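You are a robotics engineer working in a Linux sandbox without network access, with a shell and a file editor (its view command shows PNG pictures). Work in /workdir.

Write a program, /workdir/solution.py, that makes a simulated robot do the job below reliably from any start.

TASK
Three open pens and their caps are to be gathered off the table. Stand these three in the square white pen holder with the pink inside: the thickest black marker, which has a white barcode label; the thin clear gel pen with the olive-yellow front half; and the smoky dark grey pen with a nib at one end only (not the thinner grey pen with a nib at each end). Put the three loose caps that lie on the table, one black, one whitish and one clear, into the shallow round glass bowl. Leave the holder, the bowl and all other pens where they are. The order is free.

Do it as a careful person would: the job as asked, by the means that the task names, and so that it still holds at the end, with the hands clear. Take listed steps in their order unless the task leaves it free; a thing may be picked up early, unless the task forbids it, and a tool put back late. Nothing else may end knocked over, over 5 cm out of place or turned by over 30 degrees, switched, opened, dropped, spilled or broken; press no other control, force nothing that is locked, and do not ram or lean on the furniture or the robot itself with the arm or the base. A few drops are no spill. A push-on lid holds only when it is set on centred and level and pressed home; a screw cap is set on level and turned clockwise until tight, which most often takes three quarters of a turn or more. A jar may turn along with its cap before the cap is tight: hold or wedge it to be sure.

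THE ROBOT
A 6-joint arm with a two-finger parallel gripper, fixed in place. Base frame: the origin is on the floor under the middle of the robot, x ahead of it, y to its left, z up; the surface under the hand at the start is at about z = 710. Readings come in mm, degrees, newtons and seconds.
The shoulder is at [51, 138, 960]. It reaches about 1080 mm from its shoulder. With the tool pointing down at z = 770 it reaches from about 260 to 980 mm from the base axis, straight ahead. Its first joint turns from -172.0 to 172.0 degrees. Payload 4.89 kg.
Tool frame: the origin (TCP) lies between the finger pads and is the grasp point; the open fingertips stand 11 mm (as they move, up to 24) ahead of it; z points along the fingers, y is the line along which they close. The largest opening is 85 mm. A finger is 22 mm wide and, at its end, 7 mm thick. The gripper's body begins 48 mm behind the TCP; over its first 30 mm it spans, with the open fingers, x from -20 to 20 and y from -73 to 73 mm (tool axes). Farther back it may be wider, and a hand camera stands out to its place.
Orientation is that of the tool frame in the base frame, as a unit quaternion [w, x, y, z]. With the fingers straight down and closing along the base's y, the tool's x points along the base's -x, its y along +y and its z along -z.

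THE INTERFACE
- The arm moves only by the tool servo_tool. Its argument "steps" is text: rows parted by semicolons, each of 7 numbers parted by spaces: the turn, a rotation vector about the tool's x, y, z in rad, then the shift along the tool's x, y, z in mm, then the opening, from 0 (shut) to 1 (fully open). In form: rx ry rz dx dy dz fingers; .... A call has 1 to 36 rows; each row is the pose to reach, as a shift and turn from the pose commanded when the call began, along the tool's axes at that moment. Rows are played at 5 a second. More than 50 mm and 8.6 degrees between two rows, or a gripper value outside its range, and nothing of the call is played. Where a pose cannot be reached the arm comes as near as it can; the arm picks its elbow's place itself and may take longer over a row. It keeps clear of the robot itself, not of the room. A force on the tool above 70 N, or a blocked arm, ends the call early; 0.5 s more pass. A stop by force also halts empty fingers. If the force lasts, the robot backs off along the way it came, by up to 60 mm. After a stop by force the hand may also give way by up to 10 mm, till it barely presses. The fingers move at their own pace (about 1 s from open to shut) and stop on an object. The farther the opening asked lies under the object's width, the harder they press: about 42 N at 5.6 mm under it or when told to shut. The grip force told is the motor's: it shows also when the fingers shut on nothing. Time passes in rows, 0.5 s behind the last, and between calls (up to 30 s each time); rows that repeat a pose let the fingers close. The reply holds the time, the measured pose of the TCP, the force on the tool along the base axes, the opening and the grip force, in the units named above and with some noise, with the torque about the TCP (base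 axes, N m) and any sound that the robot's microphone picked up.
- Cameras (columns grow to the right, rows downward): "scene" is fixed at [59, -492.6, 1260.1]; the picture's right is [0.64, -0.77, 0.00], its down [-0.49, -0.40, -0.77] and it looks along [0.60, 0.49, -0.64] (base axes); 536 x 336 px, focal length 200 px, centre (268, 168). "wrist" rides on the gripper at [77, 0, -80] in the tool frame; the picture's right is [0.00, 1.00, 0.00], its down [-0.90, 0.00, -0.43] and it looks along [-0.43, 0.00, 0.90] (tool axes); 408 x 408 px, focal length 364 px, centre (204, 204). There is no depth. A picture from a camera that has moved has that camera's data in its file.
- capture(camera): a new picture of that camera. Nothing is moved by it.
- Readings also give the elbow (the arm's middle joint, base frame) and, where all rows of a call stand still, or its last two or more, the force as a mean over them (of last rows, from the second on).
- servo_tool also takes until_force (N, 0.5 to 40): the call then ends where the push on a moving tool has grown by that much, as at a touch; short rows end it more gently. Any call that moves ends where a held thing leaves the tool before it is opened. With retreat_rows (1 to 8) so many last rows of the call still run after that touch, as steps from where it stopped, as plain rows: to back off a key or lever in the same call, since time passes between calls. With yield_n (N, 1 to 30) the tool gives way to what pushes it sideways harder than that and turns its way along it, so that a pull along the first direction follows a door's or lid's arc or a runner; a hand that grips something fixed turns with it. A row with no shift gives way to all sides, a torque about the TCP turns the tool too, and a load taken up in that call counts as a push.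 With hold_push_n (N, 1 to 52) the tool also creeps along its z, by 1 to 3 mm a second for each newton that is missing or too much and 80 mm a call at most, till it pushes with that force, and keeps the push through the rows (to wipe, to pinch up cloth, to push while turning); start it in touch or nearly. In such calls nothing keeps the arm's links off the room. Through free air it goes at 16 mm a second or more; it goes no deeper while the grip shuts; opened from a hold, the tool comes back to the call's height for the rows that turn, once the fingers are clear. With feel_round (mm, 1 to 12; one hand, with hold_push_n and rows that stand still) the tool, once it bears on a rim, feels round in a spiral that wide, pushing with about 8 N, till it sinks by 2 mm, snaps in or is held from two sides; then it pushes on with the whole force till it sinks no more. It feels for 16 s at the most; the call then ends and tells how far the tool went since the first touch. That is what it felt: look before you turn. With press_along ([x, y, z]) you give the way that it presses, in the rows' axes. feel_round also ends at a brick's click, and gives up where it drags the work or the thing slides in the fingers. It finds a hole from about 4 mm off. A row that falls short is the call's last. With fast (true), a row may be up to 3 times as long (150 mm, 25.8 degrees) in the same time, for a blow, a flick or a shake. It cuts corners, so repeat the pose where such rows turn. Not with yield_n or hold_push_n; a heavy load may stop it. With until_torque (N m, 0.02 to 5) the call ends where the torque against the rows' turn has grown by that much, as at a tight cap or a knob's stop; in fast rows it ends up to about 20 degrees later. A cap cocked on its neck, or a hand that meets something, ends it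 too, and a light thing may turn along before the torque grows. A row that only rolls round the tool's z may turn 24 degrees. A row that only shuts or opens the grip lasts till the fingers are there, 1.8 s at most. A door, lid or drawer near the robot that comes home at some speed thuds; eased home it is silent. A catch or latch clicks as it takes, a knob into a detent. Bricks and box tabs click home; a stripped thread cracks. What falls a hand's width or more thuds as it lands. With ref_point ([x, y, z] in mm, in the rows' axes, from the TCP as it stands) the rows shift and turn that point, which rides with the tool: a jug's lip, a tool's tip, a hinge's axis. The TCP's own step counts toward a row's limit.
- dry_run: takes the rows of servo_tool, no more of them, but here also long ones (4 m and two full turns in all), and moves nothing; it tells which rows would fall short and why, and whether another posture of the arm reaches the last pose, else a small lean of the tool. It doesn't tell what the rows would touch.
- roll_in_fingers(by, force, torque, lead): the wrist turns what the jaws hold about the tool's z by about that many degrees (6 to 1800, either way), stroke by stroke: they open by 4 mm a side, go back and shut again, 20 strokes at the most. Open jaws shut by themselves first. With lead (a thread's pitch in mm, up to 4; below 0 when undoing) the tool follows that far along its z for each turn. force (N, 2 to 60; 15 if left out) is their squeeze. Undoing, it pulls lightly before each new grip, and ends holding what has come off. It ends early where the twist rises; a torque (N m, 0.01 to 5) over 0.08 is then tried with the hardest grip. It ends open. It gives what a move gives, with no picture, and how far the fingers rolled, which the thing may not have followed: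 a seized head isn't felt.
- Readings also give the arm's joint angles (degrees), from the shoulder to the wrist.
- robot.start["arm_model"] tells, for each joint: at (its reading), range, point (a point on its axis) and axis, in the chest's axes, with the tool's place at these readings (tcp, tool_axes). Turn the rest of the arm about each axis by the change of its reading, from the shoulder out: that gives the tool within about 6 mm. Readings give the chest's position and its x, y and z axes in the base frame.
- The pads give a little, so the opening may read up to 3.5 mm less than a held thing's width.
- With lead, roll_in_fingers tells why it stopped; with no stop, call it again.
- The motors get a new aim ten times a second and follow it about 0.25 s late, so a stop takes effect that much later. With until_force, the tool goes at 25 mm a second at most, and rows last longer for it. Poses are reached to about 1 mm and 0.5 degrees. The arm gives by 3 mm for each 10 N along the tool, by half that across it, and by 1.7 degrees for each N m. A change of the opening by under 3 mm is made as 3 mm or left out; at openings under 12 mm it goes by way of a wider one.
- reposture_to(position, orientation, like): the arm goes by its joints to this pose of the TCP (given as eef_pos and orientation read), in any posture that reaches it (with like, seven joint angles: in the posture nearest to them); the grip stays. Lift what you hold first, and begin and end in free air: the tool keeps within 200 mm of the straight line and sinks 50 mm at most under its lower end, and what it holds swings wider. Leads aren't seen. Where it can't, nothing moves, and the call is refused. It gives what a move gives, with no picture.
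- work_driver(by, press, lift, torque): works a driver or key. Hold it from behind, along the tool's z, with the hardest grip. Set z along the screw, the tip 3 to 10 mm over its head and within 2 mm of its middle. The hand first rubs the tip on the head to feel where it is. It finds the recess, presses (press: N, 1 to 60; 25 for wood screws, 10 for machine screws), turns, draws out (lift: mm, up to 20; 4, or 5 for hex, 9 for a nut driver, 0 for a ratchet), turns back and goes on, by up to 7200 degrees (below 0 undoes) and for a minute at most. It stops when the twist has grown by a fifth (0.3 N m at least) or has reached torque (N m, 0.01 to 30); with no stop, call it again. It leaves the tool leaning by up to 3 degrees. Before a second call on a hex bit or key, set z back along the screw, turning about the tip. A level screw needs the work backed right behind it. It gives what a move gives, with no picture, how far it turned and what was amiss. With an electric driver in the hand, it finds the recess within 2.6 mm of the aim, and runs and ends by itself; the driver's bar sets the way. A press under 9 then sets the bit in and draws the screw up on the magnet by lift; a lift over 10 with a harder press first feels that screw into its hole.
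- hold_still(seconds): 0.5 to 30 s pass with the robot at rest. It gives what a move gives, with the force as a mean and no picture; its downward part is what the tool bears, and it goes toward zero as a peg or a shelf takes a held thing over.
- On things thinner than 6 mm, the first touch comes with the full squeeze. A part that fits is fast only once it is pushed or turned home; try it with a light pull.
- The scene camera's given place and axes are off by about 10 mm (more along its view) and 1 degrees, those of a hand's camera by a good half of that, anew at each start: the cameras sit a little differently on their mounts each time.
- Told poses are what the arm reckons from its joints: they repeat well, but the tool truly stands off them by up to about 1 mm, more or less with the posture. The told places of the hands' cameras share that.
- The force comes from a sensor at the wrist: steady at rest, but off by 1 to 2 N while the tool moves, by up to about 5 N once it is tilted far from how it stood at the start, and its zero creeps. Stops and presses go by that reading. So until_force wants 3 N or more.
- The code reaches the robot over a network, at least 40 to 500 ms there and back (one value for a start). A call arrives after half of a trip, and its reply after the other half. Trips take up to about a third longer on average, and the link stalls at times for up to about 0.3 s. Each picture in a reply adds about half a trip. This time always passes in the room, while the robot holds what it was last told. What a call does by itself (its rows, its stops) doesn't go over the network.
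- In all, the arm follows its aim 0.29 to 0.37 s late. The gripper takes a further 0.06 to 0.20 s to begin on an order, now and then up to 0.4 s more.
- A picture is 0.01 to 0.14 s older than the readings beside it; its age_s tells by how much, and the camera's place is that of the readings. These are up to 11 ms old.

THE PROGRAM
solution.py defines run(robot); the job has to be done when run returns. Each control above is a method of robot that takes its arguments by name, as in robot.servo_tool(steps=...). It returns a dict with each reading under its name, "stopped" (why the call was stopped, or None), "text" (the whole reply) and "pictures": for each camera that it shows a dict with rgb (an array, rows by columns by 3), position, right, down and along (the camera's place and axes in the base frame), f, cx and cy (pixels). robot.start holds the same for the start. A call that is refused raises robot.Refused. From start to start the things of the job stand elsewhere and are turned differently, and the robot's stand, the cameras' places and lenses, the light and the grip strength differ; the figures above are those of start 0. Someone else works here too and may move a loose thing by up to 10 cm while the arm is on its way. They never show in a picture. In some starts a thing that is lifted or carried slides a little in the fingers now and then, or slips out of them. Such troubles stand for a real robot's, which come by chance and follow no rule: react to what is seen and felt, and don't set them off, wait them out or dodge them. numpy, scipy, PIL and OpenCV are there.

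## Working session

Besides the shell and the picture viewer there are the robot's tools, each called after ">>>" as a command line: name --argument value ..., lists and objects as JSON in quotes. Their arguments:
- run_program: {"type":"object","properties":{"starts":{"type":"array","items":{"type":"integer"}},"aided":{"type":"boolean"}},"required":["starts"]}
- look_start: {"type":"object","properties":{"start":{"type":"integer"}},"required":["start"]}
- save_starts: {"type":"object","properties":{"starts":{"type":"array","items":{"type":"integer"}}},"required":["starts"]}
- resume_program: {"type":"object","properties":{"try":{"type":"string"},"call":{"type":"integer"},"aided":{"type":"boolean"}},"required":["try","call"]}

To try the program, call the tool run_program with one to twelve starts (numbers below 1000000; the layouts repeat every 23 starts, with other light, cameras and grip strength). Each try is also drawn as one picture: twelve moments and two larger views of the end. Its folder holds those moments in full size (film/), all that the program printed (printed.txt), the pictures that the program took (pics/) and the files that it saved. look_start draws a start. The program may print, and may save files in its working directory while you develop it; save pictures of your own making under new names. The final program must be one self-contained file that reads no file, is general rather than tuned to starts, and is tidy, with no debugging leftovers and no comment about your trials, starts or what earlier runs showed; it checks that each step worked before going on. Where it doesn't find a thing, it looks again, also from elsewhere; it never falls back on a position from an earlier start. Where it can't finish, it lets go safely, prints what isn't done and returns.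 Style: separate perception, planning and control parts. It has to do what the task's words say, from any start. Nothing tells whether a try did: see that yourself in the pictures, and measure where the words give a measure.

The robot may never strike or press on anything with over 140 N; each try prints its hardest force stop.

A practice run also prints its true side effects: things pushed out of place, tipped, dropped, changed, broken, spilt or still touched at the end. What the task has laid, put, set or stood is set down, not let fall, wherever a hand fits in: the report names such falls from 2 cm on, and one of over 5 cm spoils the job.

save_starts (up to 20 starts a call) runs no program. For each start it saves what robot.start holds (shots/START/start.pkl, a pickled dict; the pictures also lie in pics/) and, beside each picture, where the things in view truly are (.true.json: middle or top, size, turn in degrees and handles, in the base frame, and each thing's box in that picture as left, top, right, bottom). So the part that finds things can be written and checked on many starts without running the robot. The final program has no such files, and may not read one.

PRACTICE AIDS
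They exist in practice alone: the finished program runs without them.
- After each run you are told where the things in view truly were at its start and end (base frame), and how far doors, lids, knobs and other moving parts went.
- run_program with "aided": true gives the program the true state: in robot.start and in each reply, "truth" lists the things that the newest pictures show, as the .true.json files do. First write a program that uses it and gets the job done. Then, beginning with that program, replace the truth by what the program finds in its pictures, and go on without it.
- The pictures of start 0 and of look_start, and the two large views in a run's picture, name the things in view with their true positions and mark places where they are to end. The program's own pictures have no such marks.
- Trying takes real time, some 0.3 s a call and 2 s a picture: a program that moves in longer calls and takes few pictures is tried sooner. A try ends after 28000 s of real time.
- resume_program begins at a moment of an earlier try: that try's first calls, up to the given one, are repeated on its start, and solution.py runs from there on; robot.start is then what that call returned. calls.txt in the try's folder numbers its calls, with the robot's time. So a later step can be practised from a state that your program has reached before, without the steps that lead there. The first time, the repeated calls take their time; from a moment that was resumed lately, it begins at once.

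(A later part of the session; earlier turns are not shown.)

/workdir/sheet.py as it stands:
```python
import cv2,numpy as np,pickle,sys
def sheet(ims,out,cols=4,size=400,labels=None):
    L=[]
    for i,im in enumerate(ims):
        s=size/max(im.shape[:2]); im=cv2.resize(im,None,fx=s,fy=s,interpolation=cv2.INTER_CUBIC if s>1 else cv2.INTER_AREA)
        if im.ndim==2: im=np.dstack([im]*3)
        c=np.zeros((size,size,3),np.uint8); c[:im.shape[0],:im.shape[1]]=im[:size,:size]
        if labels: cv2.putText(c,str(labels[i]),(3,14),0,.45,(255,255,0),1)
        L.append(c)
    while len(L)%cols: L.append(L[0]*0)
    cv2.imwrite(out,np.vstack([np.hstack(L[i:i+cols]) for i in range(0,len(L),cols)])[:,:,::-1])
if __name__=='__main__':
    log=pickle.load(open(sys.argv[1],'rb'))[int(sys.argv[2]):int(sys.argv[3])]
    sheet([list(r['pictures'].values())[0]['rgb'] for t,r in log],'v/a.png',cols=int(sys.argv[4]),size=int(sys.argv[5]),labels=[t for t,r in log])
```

>>> run_program --starts '[1,2,5,8,9,11,14,16]' --aided true

```text
start 1: the program ran to its end; ended at 89 s after 46 calls; force stops 0; side effects: none; picture: runs/005_start1/film.png
truly, at the start (base frame, mm): thick black marker middle [632.0, -97.0, 718.0], turned -97.0 degrees; pen holder middle [915.0, -58.0, 761.0], turned -120.0 degrees; thick marker cap middle [642.0, -387.0, 717.0], turned -125.0 degrees; frosted glass bowl middle [305.0, -476.0, 730.0], turned -175.0 degrees; grey rollerball pen middle [634.0, -35.0, 715.0], turned -92.0 degrees; rollerball cap middle [604.0, -392.0, 715.0], turned 12.0 degrees; olive gel pen middle [633.0, -71.0, 714.0], turned -94.0 degrees; long double marker cap middle [602.0, -117.0, 716.0], turned 81.0 degrees; sponge middle [570.0, 240.0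, 726.0]; broad pen nib middle [576.0, -134.0, 714.0], turned to 0.0 degrees (shut 0.0, open 2.0); black brush pen middle [673.0, -116.0, 715.0], turned -98.0 degrees; peach gel pen middle [646.0, -135.0, 715.0], turned -99.0 degrees; black double marker middle [667.0, -128.0, 715.0], turned -99.0 degrees; grey twin-tip pen middle [637.0, -144.0, 714.0], turned -100.0 degrees; black sign pen middle [657.0, -161.0, 715.0], turned -99.0 degrees
truly, at the end (base frame, mm): thick black marker middle [632.0, -97.0, 718.0], turned -97.0 degrees; pen holder middle [915.0, -58.0, 761.0], turned -120.0 degrees; thick marker cap middle [642.0, -387.0, 717.0], turned -125.0 degrees; frosted glass bowl middle [305.0, -476.0, 730.0], turned -175.0 degrees; grey rollerball pen middle [634.0, -35.0, 715.0], turned -92.0 degrees; rollerball cap middle [604.0, -392.0, 715.0], turned 12.0 degrees; olive gel pen middle [633.0, -71.0, 714.0], turned -94.0 degrees; pen button middle [874.0, -200.0, 714.0], slid to -0.0 (shut 0.0, open 5.0); aqua click pen middle [929.0, -200.0, 715.0], turned -90.0 degrees; black brush pen middle [673.0, -116.0, 715.0], turned -98.0 degrees; black double marker middle [667.0, -128.0, 715.0], turned -99.0 degrees; album cover middle [905.0, 193.0, 748.0], turned to -0.0 degrees (shut 0.0, open 178.0); peach gel pen middle [646.0, -135.0, 715.0], turned -99.0 degrees; black sign pen middle [657.0, -161.0, 715.0], turned -99.0 degrees; grey twin-tip pen middle [637.0, -144.0, 714.0], turned -100.0 degrees; photo album middle [905.0, 194.0, 734.0], turned -91.0 degrees
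truly, parts that move: broad pen nib turns from 0 (shut) to 2 (open) degrees: 0 at the start, 0 to 0 on the way, 0 at the end; album cover turns from 0 (shut) to 178 (open) degrees: -0 at the start, -0 to -0 on the way, -0 at the end; pen button slides from 0 (shut) to 5 (open) mm: -0 at the start, -0 to -0 on the way, -0 at the end
grip 0 0.0 31.2 [-1.9, 1.6, -1.0] None 46.6
zero [598.7, -85.4, 904.2] [0.006, 0.976, -0.025, 0.216]
zero [598.7, -85.4, 904.2] [0.006, 0.976, -0.025, 0.216]
zero [598.7, -85.4, 904.2] [0.006, 0.976, -0.025, 0.216]
hold [598.7, -85.4, 904.2] [0.006, 0.976, -0.025, 0.216]
hold [598.7, -85.4, 904.2] [0.006, 0.976, -0.025, 0.216]
dy 1 [598.6, -86.5, 904.3] [0.006, 0.976, -0.025, 0.216]
dy 1 [598.5, -87.5, 904.1] [0.006, 0.976, -0.025, 0.216]
dy 1 [598.3, -88.3, 904.2] [0.006, 0.976, -0.025, 0.216]
dy -1 [598.6, -87.4, 904.1] [0.006, 0.976, -0.025, 0.216]
dy -1 [598.6, -86.6, 904.1] [0.006, 0.976, -0.025, 0.216]
dy -1 [598.6, -85.4, 904.2] [0.006, 0.976, -0.025, 0.216]
dy 10 [598.2, -95.2, 904.3] [0.006, 0.976, -0.025, 0.217]
dy -10 [598.4, -85.7, 904.3] [0.006, 0.976, -0.025, 0.216]
dy 10 [598.1, -95.6, 904.2] [0.006, 0.976, -0.025, 0.217]
dy -10 [598.7, -85.5, 904.2] [0.006, 0.976, -0.025, 0.216]

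start 2: the program ran to its end; ended at 88 s after 46 calls; force stops 0; side effects: none; picture: runs/005_start2/film.png
truly, at the start (base frame, mm): thick black marker middle [582.0, -47.0, 718.0], turned -97.0 degrees; pen holder middle [856.0, 8.0, 761.0], turned 156.0 degrees; thick marker cap middle [592.0, -337.0, 717.0], turned -125.0 degrees; frosted glass bowl middle [393.0, -595.0, 730.0], turned -9.0 degrees; grey rollerball pen middle [584.0, 15.0, 715.0], turned -92.0 degrees; rollerball cap middle [554.0, -342.0, 715.0], turned 12.0 degrees; olive gel pen cap middle [700.0, -386.0, 714.0], turned 81.0 degrees
truly, at the end (base frame, mm): thick black marker middle [582.0, -47.0, 718.0], turned -97.0 degrees; pen holder middle [856.0, 8.0, 761.0], turned 156.0 degrees; thick marker cap middle [592.0, -337.0, 717.0], turned -125.0 degrees; frosted glass bowl middle [393.0, -595.0, 730.0], turned -9.0 degrees; grey rollerball pen middle [584.0, 15.0, 715.0], turned -92.0 degrees; rollerball cap middle [554.0, -342.0, 715.0], turned 12.0 degrees; pen button middle [824.0, -150.0, 714.0], slid to -0.0 (shut 0.0, open 5.0); aqua click pen middle [879.0, -150.0, 715.0], turned -90.0 degrees; black brush pen middle [623.0, -66.0, 715.0], turned -98.0 degrees; album cover middle [855.0, 243.0, 748.0], turned to -0.0 degrees (shut 0.0, open 178.0); peach gel pen middle [596.0, -85.0, 715.0], turned -99.0 degrees; black sign pen middle [607.0, -111.0, 715.0], turned -99.0 degrees; grey twin-tip pen middle [587.0, -94.0, 714.0], turned -100.0 degrees; photo album middle [855.0, 244.0, 734.0], turned -91.0 degrees; frosted gel pen middle [550.0, -169.0, 714.0], turned -97.0 degrees; grey twin marker middle [574.0, -224.0, 721.0], turned -88.0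 degrees
truly, parts that move: broad pen nib turns from 0 (shut) to 2 (open) degrees: 0 at the start, 0 to 0 on the way, 0 at the end; album cover turns from 0 (shut) to 178 (open) degrees: -0 at the start, -0 to -0 on the way, -0 at the end; pen button slides from 0 (shut) to 5 (open) mm: -0 at the start, -0 to -0 on the way, -0 at the end
grip 0 0.0 16.1 [0.0, 0.5, 0.2] None 48.3
zero [549.0, -35.3, 904.6] [0.005, 0.976, -0.026, 0.216]
zero [549.0, -35.3, 904.6] [0.005, 0.976, -0.026, 0.216]
zero [549.0, -35.3, 904.6] [0.005, 0.976, -0.026, 0.216]
hold [549.0, -35.3, 904.6] [0.005, 0.976, -0.026, 0.216]
hold [549.0, -35.3, 904.6] [0.005, 0.976, -0.026, 0.216]
dy 1 [549.2, -36.6, 904.8] [0.005, 0.976, -0.026, 0.216]
dy 1 [548.6, -37.6, 904.6] [0.005, 0.976, -0.026, 0.216]
dy 1 [549.3, -39.0, 904.6] [0.005, 0.976, -0.026, 0.216]
dy -1 [548.6, -37.6, 904.8] [0.005, 0.976, -0.026, 0.216]
dy -1 [549.3, -36.6, 904.5] [0.005, 0.976, -0.026, 0.216]
dy -1 [549.1, -35.3, 904.9] [0.005, 0.976, -0.026, 0.216]
dy 10 [548.7, -45.7, 905.0] [0.005, 0.976, -0.026, 0.216]
dy -10 [548.6, -35.3, 904.7] [0.005, 0.976, -0.026, 0.216]
dy 10 [548.8, -45.6, 904.9] [0.005, 0.976, -0.026, 0.216]
dy -10 [549.2, -35.4, 904.9] [0.005, 0.976, -0.026, 0.216]

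start 5: the program ran to its end; ended at 81 s after 46 calls; force stops 0; side effects: none; picture: runs/005_start5/film.png
truly, at the start (base frame, mm): thick black marker middle [632.0, -97.0, 718.0], turned -97.0 degrees; pen holder middle [898.0, -36.0, 761.0], turned -171.0 degrees; frosted glass bowl middle [412.0, -412.0, 730.0], turned 92.0 degrees; grey rollerball pen middle [634.0, -35.0, 715.0], turned -92.0 degrees; olive gel pen middle [633.0, -71.0, 714.0], turned -94.0 degrees; broad pen nib middle [576.0, -134.0, 714.0], turned to 0.0 degrees (shut 0.0, open 2.0); long double marker cap middle [602.0, -117.0, 716.0], turned 81.0 degrees; frosted gel pen middle [600.0, -219.0, 714.0], turned -97.0 degrees; grey twin-tip pen middle [637.0, -144.0, 714.0], turned -100.0 degrees; white gel pen middle [586.0, -244.0, 714.0], turned -90.0 degrees; peach gel pen middle [646.0, -135.0, 715.0], turned -99.0 degrees; short grey twin marker cap middle [560.0, -276.0, 721.0], turned 92.0 degrees; short red twin marker cap middle [558.0, -270.0, 714.0], turned 92.0 degrees; black sign pen middle [657.0, -161.0, 715.0], turned -99.0 degrees; black double marker middle [667.0, -128.0, 715.0], turned -99.0 degrees; black brush pen middle [673.0, -116.0, 715.0], turned -98.0 degrees
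truly, at the end (base frame, mm): thick black marker middle [632.0, -97.0, 718.0], turned -97.0 degrees; pen holder middle [898.0, -36.0, 761.0], turned -171.0 degrees; frosted glass bowl middle [412.0, -412.0, 730.0], turned 92.0 degrees; grey rollerball pen middle [634.0, -35.0, 715.0], turned -92.0 degrees; olive gel pen middle [633.0, -71.0, 714.0], turned -94.0 degrees; pen button middle [874.0, -200.0, 714.0], slid to -0.0 (shut 0.0, open 5.0); aqua click pen middle [929.0, -200.0, 715.0], turned -90.0 degrees; black brush pen middle [673.0, -116.0, 715.0], turned -98.0 degrees; album cover middle [905.0, 193.0, 748.0], turned to -0.0 degrees (shut 0.0, open 178.0); black double marker middle [667.0, -128.0, 715.0], turned -99.0 degrees; peach gel pen middle [646.0, -135.0, 715.0], turned -99.0 degrees; black sign pen middle [657.0, -161.0, 715.0], turned -99.0 degrees; grey twin-tip pen middle [637.0, -144.0, 714.0], turned -100.0 degrees; photo album middle [905.0, 194.0, 734.0], turned -91.0 degrees; long double marker cap middle [602.0, -117.0, 716.0], turned 81.0 degrees; frosted gel pen middle [600.0, -219.0, 714.0], turned -97.0 degrees
truly, parts that move: broad pen nib turns from 0 (shut) to 2 (open) degrees: 0 at the start, 0 to 0 on the way, 0 at the end; album cover turns from 0 (shut) to 178 (open) degrees: -0 at the start, -0 to -0 on the way, -0 at the end; pen button slides from 0 (shut) to 5 (open) mm: -0 at the start, -0 to -0 on the way, -0 at the end
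grip 0 0.0 22.1 [0.3, -0.2, 0.9] None 43.9
zero [598.6, -84.7, 904.9] [0.008, 0.976, -0.028, 0.214]
zero [598.6, -84.7, 904.9] [0.008, 0.976, -0.028, 0.214]
zero [598.6, -84.7, 904.9] [0.008, 0.976, -0.028, 0.214]
hold [598.6, -84.7, 904.9] [0.008, 0.976, -0.028, 0.214]
hold [598.6, -84.7, 904.9] [0.008, 0.976, -0.028, 0.214]
dy 1 [598.4, -85.9, 904.9] [0.008, 0.976, -0.028, 0.214]
dy 1 [598.7, -86.8, 904.9] [0.008, 0.976, -0.028, 0.214]
dy 1 [598.6, -87.9, 905.1] [0.008, 0.976, -0.028, 0.214]
dy -1 [598.7, -86.9, 904.8] [0.008, 0.976, -0.028, 0.214]
dy -1 [598.8, -86.0, 905.1] [0.008, 0.976, -0.028, 0.214]
dy -1 [599.6, -85.0, 905.0] [0.008, 0.976, -0.028, 0.214]
dy 10 [598.8, -95.0, 905.1] [0.008, 0.976, -0.028, 0.214]
dy -10 [598.5, -84.5, 904.7] [0.008, 0.976, -0.028, 0.214]
dy 10 [598.7, -94.7, 905.1] [0.008, 0.976, -0.028, 0.214]
dy -10 [598.8, -84.9, 905.1] [0.008, 0.976, -0.028, 0.214]

start 8: the program ran to its end; ended at 81 s after 46 calls; force stops 0; side effects: none; picture: runs/005_start8/film.png
truly, at the start (base frame, mm): thick black marker middle [582.0, -97.0, 718.0], turned -97.0 degrees; pen holder middle [755.0, -68.0, 761.0], turned 165.0 degrees; frosted glass bowl middle [366.0, -668.0, 730.0], turned -116.0 degrees; grey rollerball pen middle [584.0, -35.0, 715.0], turned -92.0 degrees; olive gel pen middle [583.0, -71.0, 714.0], turned -94.0 degrees; sponge middle [520.0, 240.0, 726.0]; dried-out brown marker middle [637.0, 296.0, 717.0], turned -90.0 degrees; long double marker cap middle [552.0, -117.0, 716.0], turned 81.0 degrees; black brush pen middle [623.0, -116.0, 715.0], turned -98.0 degrees
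truly, at the end (base frame, mm): thick black marker middle [582.0, -97.0, 718.0], turned -97.0 degrees; pen holder middle [755.0, -68.0, 761.0], turned 165.0 degrees; frosted glass bowl middle [366.0, -668.0, 730.0], turned -116.0 degrees; grey rollerball pen middle [584.0, -35.0, 715.0], turned -92.0 degrees; olive gel pen middle [583.0, -71.0, 714.0], turned -94.0 degrees; black brush pen middle [623.0, -116.0, 715.0], turned -98.0 degrees; black double marker middle [617.0, -128.0, 715.0], turned -99.0 degrees; peach gel pen middle [596.0, -135.0, 715.0], turned -99.0 degrees; black sign pen middle [607.0, -161.0, 715.0], turned -99.0 degrees; grey twin-tip pen middle [587.0, -144.0, 714.0], turned -100.0 degrees; long double marker cap middle [552.0, -117.0, 716.0], turned 81.0 degrees; pen button middle [824.0, -200.0, 714.0], slid to -0.0 (shut 0.0, open 5.0); aqua click pen middle [879.0, -200.0, 715.0], turned -90.0 degrees; frosted gel pen middle [550.0, -219.0, 714.0], turned -97.0 degrees; grey twin marker middle [574.0, -274.0, 721.0], turned -88.0 degrees; black charcoal pencil middle [558.0, -259.0, 714.0], turned -88.0 degrees
truly, parts that move: broad pen nib turns from 0 (shut) to 2 (open) degrees: 0 at the start, 0 to 0 on the way, 0 at the end; album cover turns from 0 (shut) to 178 (open) degrees: -0 at the start, -0 to -0 on the way, -0 at the end; third album page turns from 0 (shut) to 152 (open) degrees: -0 at the start, -0 to -0 on the way, -0 at the end; pen button slides from 0 (shut) to 5 (open) mm: -0 at the start, -0 to -0 on the way, -0 at the end
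grip 0 0.0 35.5 [-0.4, 0.0, -0.5] None 42.4
zero [548.7, -85.8, 904.7] [0.005, 0.975, -0.028, 0.219]
zero [548.7, -85.8, 904.7] [0.005, 0.975, -0.028, 0.219]
zero [548.7, -85.8, 904.7] [0.005, 0.975, -0.028, 0.219]
hold [548.7, -85.8, 904.7] [0.005, 0.975, -0.028, 0.219]
hold [548.7, -85.8, 904.7] [0.005, 0.975, -0.028, 0.219]
dy 1 [548.7, -85.8, 904.7] [0.005, 0.975, -0.028, 0.219]
dy 1 [548.3, -87.1, 904.9] [0.005, 0.975, -0.028, 0.219]
dy 1 [548.2, -88.2, 904.8] [0.005, 0.975, -0.028, 0.219]
dy -1 [548.4, -87.2, 904.7] [0.005, 0.975, -0.028, 0.219]
dy -1 [548.5, -86.5, 904.8] [0.005, 0.975, -0.028, 0.219]
dy -1 [548.7, -85.3, 904.8] [0.005, 0.975, -0.028, 0.219]
dy 10 [548.0, -95.5, 904.8] [0.005, 0.975, -0.028, 0.219]
dy -10 [548.5, -85.3, 904.5] [0.005, 0.975, -0.028, 0.219]
dy 10 [548.0, -95.6, 904.6] [0.005, 0.975, -0.028, 0.219]
dy -10 [548.5, -85.4, 904.4] [0.005, 0.975, -0.028, 0.219]

start 9: the program ran to its end; ended at 89 s after 46 calls; force stops 0; side effects: none; picture: runs/005_start9/film.png
truly, at the start (base frame, mm): thick black marker middle [632.0, -47.0, 718.0], turned -97.0 degrees; pen holder middle [776.0, -158.0, 761.0], turned 174.0 degrees; thick marker cap middle [642.0, -337.0, 717.0], turned -125.0 degrees; frosted glass bowl middle [308.0, -410.0, 730.0], turned -13.0 degrees; grey rollerball pen middle [634.0, 15.0, 715.0], turned -92.0 degrees; rollerball cap middle [604.0, -342.0, 715.0], turned 12.0 degrees; olive gel pen middle [633.0, -21.0, 714.0], turned -94.0 degrees; olive gel pen cap middle [750.0, -386.0, 714.0], turned 81.0 degrees; short black twin marker cap middle [558.0, -268.0, 714.0], turned 90.0 degrees; short fine liner cap middle [556.0, -249.0, 714.0], turned 90.0 degrees; short grey twin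 marker cap middle [560.0, -226.0, 721.0], turned 92.0 degrees; black gel pen middle [598.0, -258.0, 714.0], turned -90.0 degrees; blue gel pen middle [590.0, -236.0, 719.0], turned -89.0 degrees; black twin marker middle [622.0, -268.0, 714.0], turned -90.0 degrees; short red twin marker cap middle [558.0, -220.0, 714.0], turned 92.0 degrees; red gel pen middle [593.0, -230.0, 714.0], turned -88.0 degrees
truly, at the end (base frame, mm): thick black marker middle [632.0, -47.0, 718.0], turned -97.0 degrees; pen holder middle [776.0, -158.0, 761.0], turned 174.0 degrees; thick marker cap middle [642.0, -337.0, 717.0], turned -125.0 degrees; frosted glass bowl middle [308.0, -410.0, 730.0], turned -13.0 degrees; grey rollerball pen middle [634.0, 15.0, 715.0], turned -92.0 degrees; rollerball cap middle [604.0, -342.0, 715.0], turned 12.0 degrees; olive gel pen middle [633.0, -21.0, 714.0], turned -94.0 degrees; long grey twin marker cap middle [663.0, -223.0, 722.0], turned -88.0 degrees; charcoal pencil guard middle [669.0, -207.0, 714.0], turned -88.0 degrees; black sign pen middle [657.0, -111.0, 715.0], turned -99.0 degrees; long red twin marker cap middle [662.0, -216.0, 715.0], turned -88.0 degrees; white gel pen cap middle [640.0, -194.0, 714.0], turned -90.0 degrees; black double marker middle [667.0, -78.0, 715.0], turned -99.0 degrees; black brush pen middle [673.0, -66.0, 715.0], turned -98.0 degrees; blue gel pen cap middle [650.0, -234.0, 719.0], turned -89.0 degrees; sketching pencil guard middle [673.0, -241.0, 714.0], turned -90.0 degrees
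truly, parts that move: broad pen nib turns from 0 (shut) to 2 (open) degrees: 0 at the start, 0 to 0 on the way, 0 at the end
grip 0 0.0 23.8 [-0.4, 0.3, -0.4] None 48.6
zero [599.1, -34.5, 904.2] [0.006, 0.976, -0.025, 0.217]
zero [599.1, -34.5, 904.2] [0.006, 0.976, -0.025, 0.217]
zero [599.1, -34.5, 904.2] [0.006, 0.976, -0.025, 0.217]
hold [599.1, -34.5, 904.2] [0.006, 0.976, -0.025, 0.217]
hold [599.1, -34.5, 904.2] [0.006, 0.976, -0.025, 0.217]
dy 1 [599.5, -35.2, 904.4] [0.006, 0.976, -0.026, 0.217]
dy 1 [599.2, -37.0, 904.3] [0.006, 0.976, -0.026, 0.217]
dy 1 [599.4, -37.9, 904.6] [0.006, 0.976, -0.026, 0.217]
dy -1 [599.2, -36.7, 904.5] [0.006, 0.976, -0.025, 0.217]
dy -1 [599.7, -35.5, 904.3] [0.006, 0.976, -0.025, 0.217]
dy -1 [599.2, -34.5, 904.4] [0.006, 0.976, -0.025, 0.217]
dy 10 [598.6, -44.5, 904.3] [0.006, 0.976, -0.025, 0.217]
dy -10 [599.3, -34.8, 904.5] [0.006, 0.976, -0.025, 0.217]
dy 10 [598.9, -44.6, 904.3] [0.006, 0.976, -0.025, 0.217]
dy -10 [599.3, -34.5, 904.3] [0.006, 0.976, -0.025, 0.217]

start 11: the program ran to its end; ended at 84 s after 46 calls; force stops 0; side effects: none; picture: runs/005_start11/film.png
truly, at the start (base frame, mm): thick black marker middle [632.0, -97.0, 718.0], turned -97.0 degrees; pen holder middle [1008.0, -75.0, 761.0], turned 16.0 degrees; thick marker cap middle [642.0, -388.0, 717.0], turned -125.0 degrees; frosted glass bowl middle [395.0, -695.0, 730.0], turned 19.0 degrees; grey rollerball pen middle [634.0, -35.0, 715.0], turned -92.0 degrees; rollerball cap middle [604.0, -392.0, 715.0], turned 12.0 degrees; olive gel pen middle [633.0, -71.0, 714.0], turned -94.0 degrees; olive gel pen cap middle [750.0, -436.0, 714.0], turned 81.0 degrees
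truly, at the end (base frame, mm): thick black marker middle [632.0, -97.0, 718.0], turned -97.0 degrees; pen holder middle [1008.0, -75.0, 761.0], turned 16.0 degrees; frosted glass bowl middle [395.0, -695.0, 730.0], turned 19.0 degrees; grey rollerball pen middle [634.0, -35.0, 715.0], turned -92.0 degrees; olive gel pen middle [633.0, -71.0, 714.0], turned -94.0 degrees; aqua click pen middle [929.0, -200.0, 715.0], turned -90.0 degrees; album cover middle [905.0, 192.0, 748.0], turned to -0.0 degrees (shut 0.0, open 178.0); photo album middle [905.0, 194.0, 734.0], turned -91.0 degrees; black double marker middle [667.0, -128.0, 715.0], turned -99.0 degrees; black sign pen middle [657.0, -162.0, 715.0], turned -99.0 degrees; peach gel pen middle [646.0, -135.0, 715.0], turned -99.0 degrees; grey twin-tip pen middle [637.0, -145.0, 714.0], turned -100.0 degrees
truly, parts that move: broad pen nib turns from 0 (shut) to 2 (open) degrees: 0 at the start, 0 to 0 on the way, 0 at the end; album cover turns from 0 (shut) to 178 (open) degrees: -0 at the start, -0 to -0 on the way, -0 at the end
grip 0 0.0 21.6 [-0.1, 0.1, 0.0] None 45.9
zero [598.9, -85.4, 904.6] [0.004, 0.976, -0.026, 0.216]
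zero [598.9, -85.4, 904.6] [0.004, 0.976, -0.026, 0.216]
zero [598.9, -85.4, 904.6] [0.004, 0.976, -0.026, 0.216]
hold [598.9, -85.4, 904.6] [0.004, 0.976, -0.026, 0.216]
hold [598.9, -85.4, 904.6] [0.004, 0.976, -0.026, 0.216]
dy 1 [598.8, -86.4, 904.6] [0.004, 0.976, -0.026, 0.216]
dy 1 [599.6, -87.7, 904.7] [0.004, 0.976, -0.026, 0.216]
dy 1 [599.5, -88.6, 904.6] [0.004, 0.976, -0.026, 0.216]
dy -1 [599.5, -87.8, 904.7] [0.005, 0.976, -0.026, 0.216]
dy -1 [598.5, -86.4, 904.8] [0.005, 0.976, -0.026, 0.216]
dy -1 [598.8, -85.5, 904.6] [0.005, 0.976, -0.026, 0.216]
dy 10 [599.0, -95.5, 904.8] [0.004, 0.976, -0.026, 0.216]
dy -10 [598.7, -85.4, 904.6] [0.005, 0.976, -0.026, 0.216]
dy 10 [599.3, -95.1, 904.8] [0.004, 0.976, -0.026, 0.216]
dy -10 [598.7, -85.9, 904.7] [0.005, 0.976, -0.026, 0.216]

start 14: the program ran to its end; ended at 93 s after 46 calls; force stops 0; side effects: none; picture: runs/005_start14/film.png
truly, at the start (base frame, mm): thick black marker middle [582.0, -97.0, 718.0], turned -97.0 degrees; pen holder middle [733.0, -206.0, 761.0], turned 89.0 degrees; thick marker cap middle [592.0, -387.0, 717.0], turned -125.0 degrees; frosted glass bowl middle [251.0, -296.0, 730.0], turned 35.0 degrees; grey rollerball pen middle [584.0, -35.0, 715.0], turned -92.0 degrees; rollerball cap middle [554.0, -392.0, 715.0], turned 12.0 degrees; olive gel pen middle [583.0, -71.0, 714.0], turned -94.0 degrees; olive gel pen cap middle [700.0, -436.0, 714.0], turned 81.0 degrees; short black twin marker cap middle [508.0, -318.0, 714.0], turned 90.0 degrees; short fine liner cap middle [506.0, -299.0, 714.0], turned 90.0 degrees; short grey twin marker cap middle [510.0, -276.0, 721.0], turned 92.0 degrees
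truly, at the end (base frame, mm): thick black marker middle [582.0, -97.0, 718.0], turned -97.0 degrees; pen holder middle [733.0, -206.0, 761.0], turned 89.0 degrees; thick marker cap middle [592.0, -387.0, 717.0], turned -125.0 degrees; frosted glass bowl middle [251.0, -296.0, 730.0], turned 35.0 degrees; grey rollerball pen middle [584.0, -35.0, 715.0], turned -92.0 degrees; rollerball cap middle [554.0, -392.0, 715.0], turned 12.0 degrees; olive gel pen middle [583.0, -71.0, 714.0], turned -94.0 degrees; long grey twin marker cap middle [613.0, -273.0, 722.0], turned -88.0 degrees; charcoal pencil guard middle [619.0, -257.0, 714.0], turned -88.0 degrees; black sign pen middle [607.0, -161.0, 715.0], turned -99.0 degrees; long red twin marker cap middle [612.0, -266.0, 715.0], turned -88.0 degrees; black double marker middle [617.0, -128.0, 715.0], turned -99.0 degrees; black brush pen middle [623.0, -116.0, 715.0], turned -98.0 degrees; white gel pen cap middle [590.0, -244.0, 714.0], turned -90.0 degrees; peach gel pen middle [596.0, -135.0, 715.0], turned -99.0 degrees; blue gel pen cap middle [600.0, -284.0, 719.0], turned -89.0 degrees
truly, parts that move: broad pen nib turns from 0 (shut) to 2 (open) degrees: 0 at the start, 0 to 0 on the way, 0 at the end; album cover turns from 0 (shut) to 178 (open) degrees: -0 at the start, -0 to -0 on the way, -0 at the end; left table drawer slides from 0 (shut) to 280 (open) mm: -0 at the start, -0 to -0 on the way, -0 at the end
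grip 0 0.0 17.7 [-0.2, -0.9, 0.1] None 50.8
zero [548.7, -85.5, 904.8] [0.005, 0.975, -0.026, 0.22]
zero [548.7, -85.5, 904.8] [0.005, 0.975, -0.026, 0.22]
zero [548.7, -85.5, 904.8] [0.005, 0.975, -0.026, 0.22]
hold [548.7, -85.5, 904.8] [0.005, 0.975, -0.026, 0.22]
hold [548.7, -85.5, 904.8] [0.005, 0.975, -0.026, 0.22]
dy 1 [548.2, -86.3, 904.7] [0.005, 0.975, -0.026, 0.22]
dy 1 [549.0, -87.5, 904.7] [0.005, 0.975, -0.026, 0.22]
dy 1 [548.7, -88.5, 904.8] [0.005, 0.975, -0.026, 0.22]
dy -1 [548.6, -87.5, 905.1] [0.005, 0.975, -0.026, 0.22]
dy -1 [549.3, -86.6, 904.8] [0.005, 0.975, -0.026, 0.22]
dy -1 [548.4, -85.3, 904.7] [0.005, 0.975, -0.026, 0.22]
dy 10 [548.2, -95.8, 904.7] [0.005, 0.975, -0.026, 0.22]
dy -10 [549.0, -86.0, 904.6] [0.005, 0.975, -0.026, 0.22]
dy 10 [548.0, -95.6, 904.4] [0.005, 0.975, -0.026, 0.22]
dy -10 [549.0, -85.4, 904.5] [0.005, 0.975, -0.026, 0.22]

start 16: the program ran to its end; ended at 108 s after 46 calls; force stops 0; side effects: none; picture: runs/005_start16/film.png
truly, at the start (base frame, mm): thick black marker middle [632.0, -97.0, 718.0], turned -97.0 degrees; pen holder middle [996.0, -110.0, 761.0], turned 53.0 degrees; thick marker cap middle [642.0, -387.0, 717.0], turned -125.0 degrees; frosted glass bowl middle [419.0, -634.0, 730.0], turned 56.0 degrees; grey rollerball pen middle [634.0, -35.0, 715.0], turned -92.0 degrees; rollerball cap middle [604.0, -392.0, 715.0], turned 12.0 degrees; olive gel pen middle [633.0, -71.0, 714.0], turned -94.0 degrees
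truly, at the end (base frame, mm): thick black marker middle [632.0, -97.0, 718.0], turned -97.0 degrees; pen holder middle [996.0, -110.0, 761.0], turned 53.0 degrees; frosted glass bowl middle [419.0, -634.0, 730.0], turned 56.0 degrees; grey rollerball pen middle [634.0, -35.0, 715.0], turned -92.0 degrees; olive gel pen middle [633.0, -71.0, 714.0], turned -94.0 degrees; aqua click pen middle [929.0, -200.0, 715.0], turned -90.0 degrees; pen button middle [874.0, -200.0, 714.0], slid to -0.0 (shut 0.0, open 5.0); album cover middle [905.0, 193.0, 748.0], turned to -0.0 degrees (shut 0.0, open 178.0); black brush pen middle [673.0, -116.0, 715.0], turned -98.0 degrees; black double marker middle [667.0, -128.0, 715.0], turned -99.0 degrees; black sign pen middle [657.0, -161.0, 715.0], turned -99.0 degrees; peach gel pen middle [646.0, -135.0, 715.0], turned -99.0 degrees; photo album middle [905.0, 194.0, 734.0], turned -91.0 degrees; grey twin-tip pen middle [637.0, -144.0, 714.0], turned -100.0 degrees; long double marker cap middle [602.0, -117.0, 716.0], turned 81.0 degrees; grey twin marker middle [624.0, -274.0, 721.0], turned -88.0 degrees
truly, parts that move: album cover turns from 0 (shut) to 178 (open) degrees: -0 at the start, -0 to -0 on the way, -0 at the end; broad pen nib turns from 0 (shut) to 2 (open) degrees: 0 at the start, 0 to 0 on the way, 0 at the end; pen button slides from 0 (shut) to 5 (open) mm: -0 at the start, -0 to -0 on the way, -0 at the end
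grip 0 0.0 22.0 [0.2, 0.6, -0.9] None 57.9
zero [599.0, -85.3, 904.8] [0.007, 0.976, -0.026, 0.215]
zero [599.0, -85.3, 904.8] [0.007, 0.976, -0.026, 0.215]
zero [599.0, -85.3, 904.8] [0.007, 0.976, -0.026, 0.215]
hold [599.0, -85.3, 904.8] [0.007, 0.976, -0.026, 0.215]
hold [599.0, -85.3, 904.8] [0.007, 0.976, -0.026, 0.215]
dy 1 [598.8, -86.4, 904.9] [0.007, 0.976, -0.026, 0.215]
dy 1 [598.8, -87.3, 904.7] [0.007, 0.976, -0.026, 0.215]
dy 1 [598.9, -88.4, 904.7] [0.007, 0.976, -0.026, 0.215]
dy -1 [598.9, -87.4, 904.8] [0.007, 0.976, -0.026, 0.215]
dy -1 [598.9, -86.5, 905.0] [0.007, 0.976, -0.026, 0.215]
dy -1 [598.9, -85.2, 904.9] [0.007, 0.976, -0.026, 0.215]
dy 10 [598.0, -95.2, 905.0] [0.007, 0.976, -0.026, 0.215]
dy -10 [598.5, -85.3, 904.9] [0.007, 0.976, -0.026, 0.215]
dy 10 [598.8, -94.7, 905.2] [0.007, 0.976, -0.026, 0.215]
dy -10 [598.5, -85.2, 905.0] [0.007, 0.976, -0.026, 0.215]
```

```bash
cd /workdir; cat > common.py <<'EOF'
import numpy as np,pickle,glob,cv2
from scipy.spatial.transform import Rotation as Rot
from sheet import sheet
def load(p): return pickle.load(open(p,'rb'))
def pose(r):
    w,x,y,z=r['orientation']
    return np.array(r['eef_pos'],float), Rot.from_quat([x,y,z,w]).as_matrix()
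def camR(p):
    R=np.array([p['right'],p['down'],p['along']]).T
    return Rot.from_matrix(R).as_matrix()
EOF
python3 - <<'EOF'
from common import *
for s in range(6):
    d=load(f'shots/{s}/start.pkl'); p,R=pose(d); c=d['pictures']['wrist']
    print((R.T@(c['position']-p)).round(1),(R.T@c['along']).round(4),(R.T@c['right']).round(4))
ims=[];lab=[]
for f in sorted(glob.glob('runs/005*/log.pkl')):
    L=load(f)
    r=[r for t,r in L if t=='cap'][0]['pictures']['wrist']['rgb']; 
    r2=[r for t,r in L if t=='closed'][0]['pictures']['wrist']['rgb']; 
    ims+=[np.vstack([r[230:],r2[230:]])]
    print(f,[ (t,list(r.keys())) for t,r in L][1] if len(ims)==1 else '')
ims=[np.clip(255*(i/255.)**.6,0,255).astype(np.uint8) for i in ims]
sheet(ims[:6],'v/a.png',3,600)
EOF
```

```text
[ 77.1   0.3 -79.6] [-4.297e-01  2.000e-04  9.031e-01] [1.8e-03 1.0e+00 6.0e-04]
[ 76.8   0.2 -79.5] [-4.300e-01 -6.000e-04  9.028e-01] [-1.2e-03  1.0e+00  1.0e-04]
[ 76.5   0.3 -79.7] [-4.306e-01 -1.000e-04  9.025e-01] [0.0022 1.     0.0011]
[ 72.4   0.4 -70.3] [-4.314e-01 -3.000e-04  9.022e-01] [5.e-04 1.e+00 7.e-04]
[ 77.1   0.1 -79.3] [-4.307e-01  1.000e-04  9.025e-01] [1.4e-03 1.0e+00 5.0e-04]
[ 77.3   0.  -79. ] [-0.4307 -0.0011  0.9025] [-5.e-04  1.e+00  1.e-03]
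runs/005_start1/log.pkl ('survey', ['stopped', 'text', 'taken', 'truth', 'pictures'])
runs/005_start11/log.pkl 
runs/005_start14/log.pkl 
runs/005_start16/log.pkl 
runs/005_start2/log.pkl 
runs/005_start5/log.pkl 
runs/005_start8/log.pkl 
runs/005_start9/log.pkl 
```

View /workdir/v/a.png

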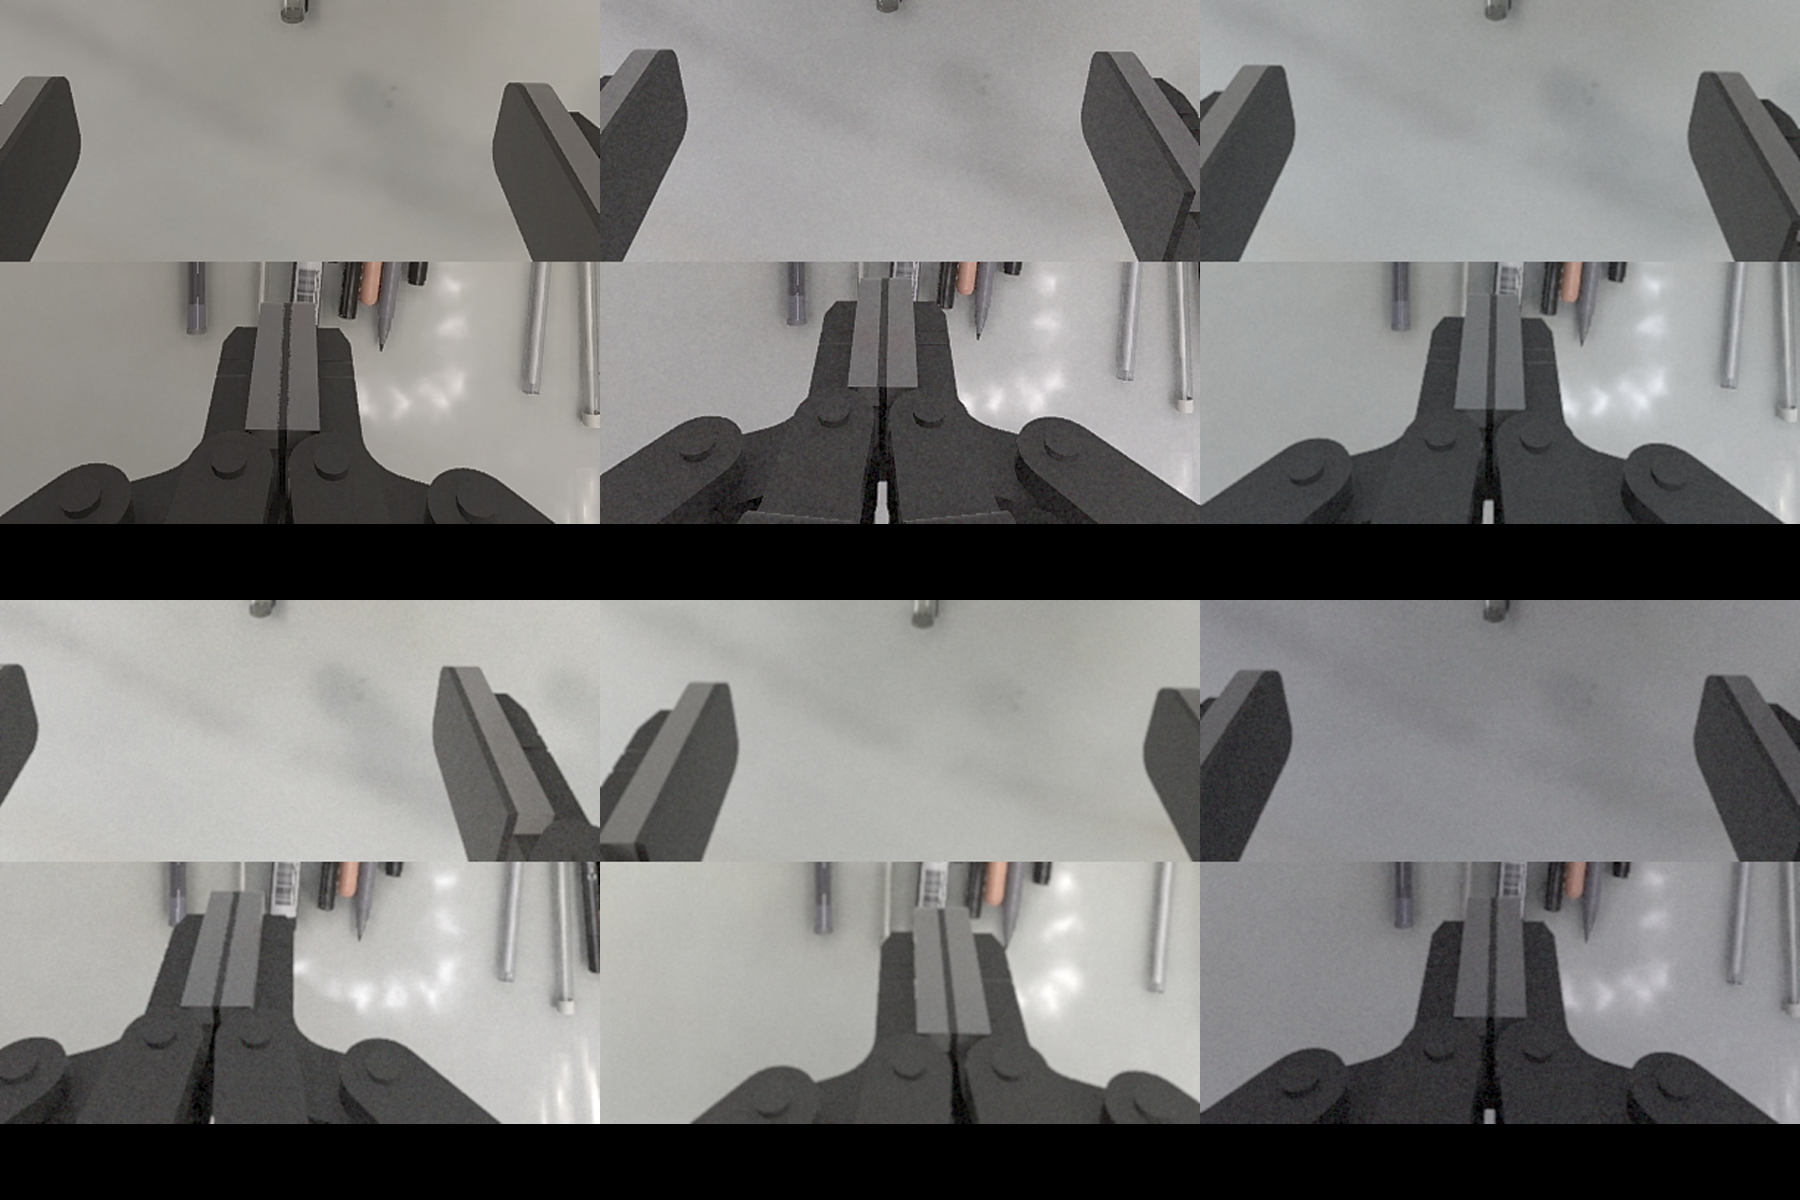

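```bash
cd /workdir; cat > ba.py <<'EOF'
from common import *
from scipy.optimize import least_squares
def ortho(p,C,R,c,half,res,z):
    n=int(2*half/res); g=(np.arange(n)-(n-1)/2)*res
    X,Y=np.meshgrid(c[0]+g,c[1]+g,indexing='ij')
    q=(np.dstack([X,Y,0*X+z])-C)@R
    u=p['f']*q[...,0]/q[...,2]+p['cx']-.5; v=p['f']*q[...,1]/q[...,2]+p['cy']-.5
    im=cv2.remap(p['rgb'],u.astype('f4'),v.astype('f4'),cv2.INTER_CUBIC)
    ok=(u>3)&(u<404)&(v>3)&(v<404)&~((v>250)&((u<110)|(u>298)))
    return im,ok,u,v
def calib(pics,c,verbose=True):
    x=np.zeros(6)
    def cam(p,x):
        R=camR(p); return p['position']+R@x[:3],R@Rot.from_rotvec(x[3:]/100).as_matrix()
    for it,rad in enumerate((60,10)):
        O=[ortho(p,*cam(p,x),c,110,.5,718) for p in pics]
        G=[cv2.GaussianBlur(cv2.cvtColor(o[0],cv2.COLOR_RGB2GRAY).astype('f4'),(0,0),1.) for o in O]
        obs=[];P=[];H=12
        for a in range(len(pics)):
            pts=cv2.goodFeaturesToTrack(G[a],40,.05,12,mask=cv2.erode(O[a][1].astype('u1'),np.ones((27,27)),borderValue=0),blockSize=7)
            for j,i in pts.reshape(-1,2).astype(int):
                T=G[a][i-H:i+H+1,j-H:j+H+1]; tr=[(a,O[a][2][i,j],O[a][3][i,j])]
                if T.min()>.6*np.median(G[a]): continue
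                for b in range(len(pics)):
                    if b==a: continue
                    i0,j0=max(0,i-H-rad),max(0,j-H-rad)
                    S=cv2.matchTemplate(G[b][i0:i+H+rad+1,j0:j+H+rad+1],T,cv2.TM_CCOEFF_NORMED)
                    k,l=np.unravel_index(S.argmax(),S.shape)
                    if S[k,l]<.88 or k in(0,S.shape[0]-1) or l in(0,S.shape[1]-1): continue
                    dk=.5*(S[k+1,l]-S[k-1,l])/(2*S[k,l]-S[k+1,l]-S[k-1,l]); dl=.5*(S[k,l+1]-S[k,l-1])/(2*S[k,l]-S[k,l+1]-S[k,l-1])
                    ii,jj=i0+k+H+dk,j0+l+H+dl
                    if not O[b][1][int(ii),int(jj)]: continue
                    tr.append((b,)+tuple(cv2.getRectSubPix(m.astype('f4'),(1,1),(float(jj),float(ii)))[0,0] for m in O[b][2:]))
                if len(tr)>=3:
                    obs+=[(len(P),)+t for t in tr]; P.append(0)
        obs=np.array(obs); k=obs[:,0].astype(int); b=obs[:,1].astype(int)
        d0=np.c_[(obs[:,2:]+.5-204)/364,np.ones(len(obs))]; d0/=np.linalg.norm(d0,axis=1)[:,None]
        w=np.ones(len(obs))
        def res(x,full=False):
            cs=[cam(p,x) for p in pics]; C=np.array([c[0] for c in cs])[b]; d=np.einsum('nij,nj->ni',np.array([c[1] for c in cs])[b],d0)
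            M=np.eye(3)-d[:,:,None]*d[:,None,:]
            A=np.zeros((len(P),3,3)); B=np.zeros((len(P),3)); np.add.at(A,k,M); np.add.at(B,k,np.einsum('nij,nj->ni',M,C))
            X=np.linalg.solve(A,B[...,None])[...,0]
            r=np.einsum('nij,nj->ni',M,X[k]-C)/np.linalg.norm(X[k]-C,axis=1)[:,None]*364
            if full: return X,r
            return np.r_[r.ravel(),x[:3]/20,x[3:]/3]
        s=least_squares(res,x,loss='cauchy',f_scale=1. if it==0 else .5); x=s.x
        X,r=res(x,True)
    if verbose: print(len(P),'x',x.round(2),'med res',np.median(np.linalg.norm(r,axis=1)).round(2),'z',np.percentile(X[:,2],[10,50,90]).round(1))
    return x
if __name__=='__main__':
    out={}
    for s in range(40):
        d=load(f'shots/{s}/start.pkl'); p,R=pose(d); c=d['pictures']['wrist']
        print((R.T@(c['position']-p)).round(0),end='')
    print()
    for f in sorted(glob.glob('runs/005*/log.pkl')):
        L=load(f); T={t['name']:t for _,r in L for t in r['truth']}
        pics=[r['pictures']['wrist'] for t,r in L if t=='pens']+[[r['pictures']['wrist'] for t,r in L if t=='survey'][-1]]
        print(f,end=' '); out[f]=calib(pics,np.array(T['thick black marker']['centre'])+[0,-10,0])
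    pickle.dump(out,open('ba.pkl','wb'))
EOF
time python3 ba.py
```

```text
[ 77.   0. -80.][ 77.   0. -80.][ 76.   0. -80.][ 72.   0. -70.][ 77.   0. -79.][ 77.   0. -79.][ 77.  -0. -79.][ 77.  -0. -79.][ 77.  -0. -79.][ 76.   0. -79.][ 77.   0. -79.][ 77.   0. -79.][ 77.  -0. -80.][ 77.  -0. -79.][ 77.   0. -79.][ 77.  -0. -79.][ 77.   0. -79.][ 77.   0. -79.][ 78.   1. -79.][ 77.   0. -80.][ 76.  -0. -79.][ 77.  -0. -79.][ 78.   0. -79.][ 77.   0. -79.][ 77.   1. -79.][ 77.   0. -80.][ 77.   0. -79.][ 77.  -0. -79.][ 77.   0. -79.][ 77.   0. -79.][ 76.  -0. -79.][ 77.  -0. -79.][ 76.   0. -79.][ 77.  -0. -79.][ 77.   0. -79.][ 77.   1. -80.][ 77.   0. -79.][ 77.   1. -79.][ 77.  -0. -80.][ 76.  -0. -79.]
runs/005_start1/log.pkl 146 x [ 1.24 -0.08  9.03  0.19  0.58 -0.47] med res 0.34 z [713.6 718.3 724.7]
runs/005_start11/log.pkl 138 x [ 1.1   4.33  3.8   0.32  1.49 -0.23] med res 0.25 z [713.6 718.  724.6]
runs/005_start14/log.pkl 144 x [ 1.26  0.88  5.16  0.11  0.05 -0.69] med res 0.37 z [713.8 718.4 724.7]
runs/005_start16/log.pkl 141 x [11.77  0.43  4.92 -0.42  1.21 -0.44] med res 0.41 z [712.8 717.7 723.7]
runs/005_start2/log.pkl 132 x [-9.27 -2.19  9.06 -0.1  -0.06 -0.77] med res 0.48 z [712.8 717.4 723.8]
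runs/005_start5/log.pkl 143 x [ 0.94  0.86  4.5   0.05 -0.02 -1.09] med res 0.34 z [714.7 719.3 725.9]
runs/005_start8/log.pkl 159 x [-2.4  -4.21  1.7   0.79  0.24 -1.35] med res 0.37 z [712.9 717.5 724.2]
runs/005_start9/log.pkl 142 x [-5.2   3.05 10.79  0.77  1.81  0.3 ] med res 0.45 z [713.2 717.6 724.2]
real	0m9.072s
user	0m10.796s
sys	0m0.170s
```

```bash
cd /workdir; cat > fing.py <<'EOF'
from common import *
ba=load('ba.pkl')
def mount(L,x):
    d=L[0][1]; p,R=pose(d); c=d['pictures']['wrist']; Rc=camR(c)
    return R.T@(c['position']+Rc@x[:3]-p), R.T@Rc@Rot.from_rotvec(x[3:]/100).as_matrix()
ims=[]
for f,x in ba.items():
    L=load(f); C,R=mount(L,x)
    row=[]
    for tag,y0,y1 in(('cap',-60,-30),('closed',-20,20),('cap',30,60)):
        rgb=[r for t,r in L if t==tag][0]['pictures']['wrist']['rgb']
        Z,Y=np.meshgrid(np.arange(30,-20,-.2),np.arange(y0,y1,.2),indexing='ij')
        q=(np.dstack([0*Y+11,Y,Z])-C)@R
        im=cv2.remap(rgb,(364*q[...,0]/q[...,2]+203.5).astype('f4'),(364*q[...,1]/q[...,2]+203.5).astype('f4'),cv2.INTER_CUBIC)
        im=np.clip(255*(im/255.)**.6,0,255).astype(np.uint8)
        for y in(-49.5,-42.5,-7,0,7,42.5,49.5):
            if y0<y<y1: im[::4,int(round((y-y0)/.2))]=(255,0,0)
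        for z in (24,11): im[int(round((30-z)/.2)),::4]=(255,0,0)
        row.append(im)
    ims.append(np.hstack(row))
cv2.imwrite('v/a.png',np.vstack([np.hstack(ims[i:i+3]) for i in (0,3,5)])[...,::-1])
EOF
python3 fing.py
```

```text
(no output)
```

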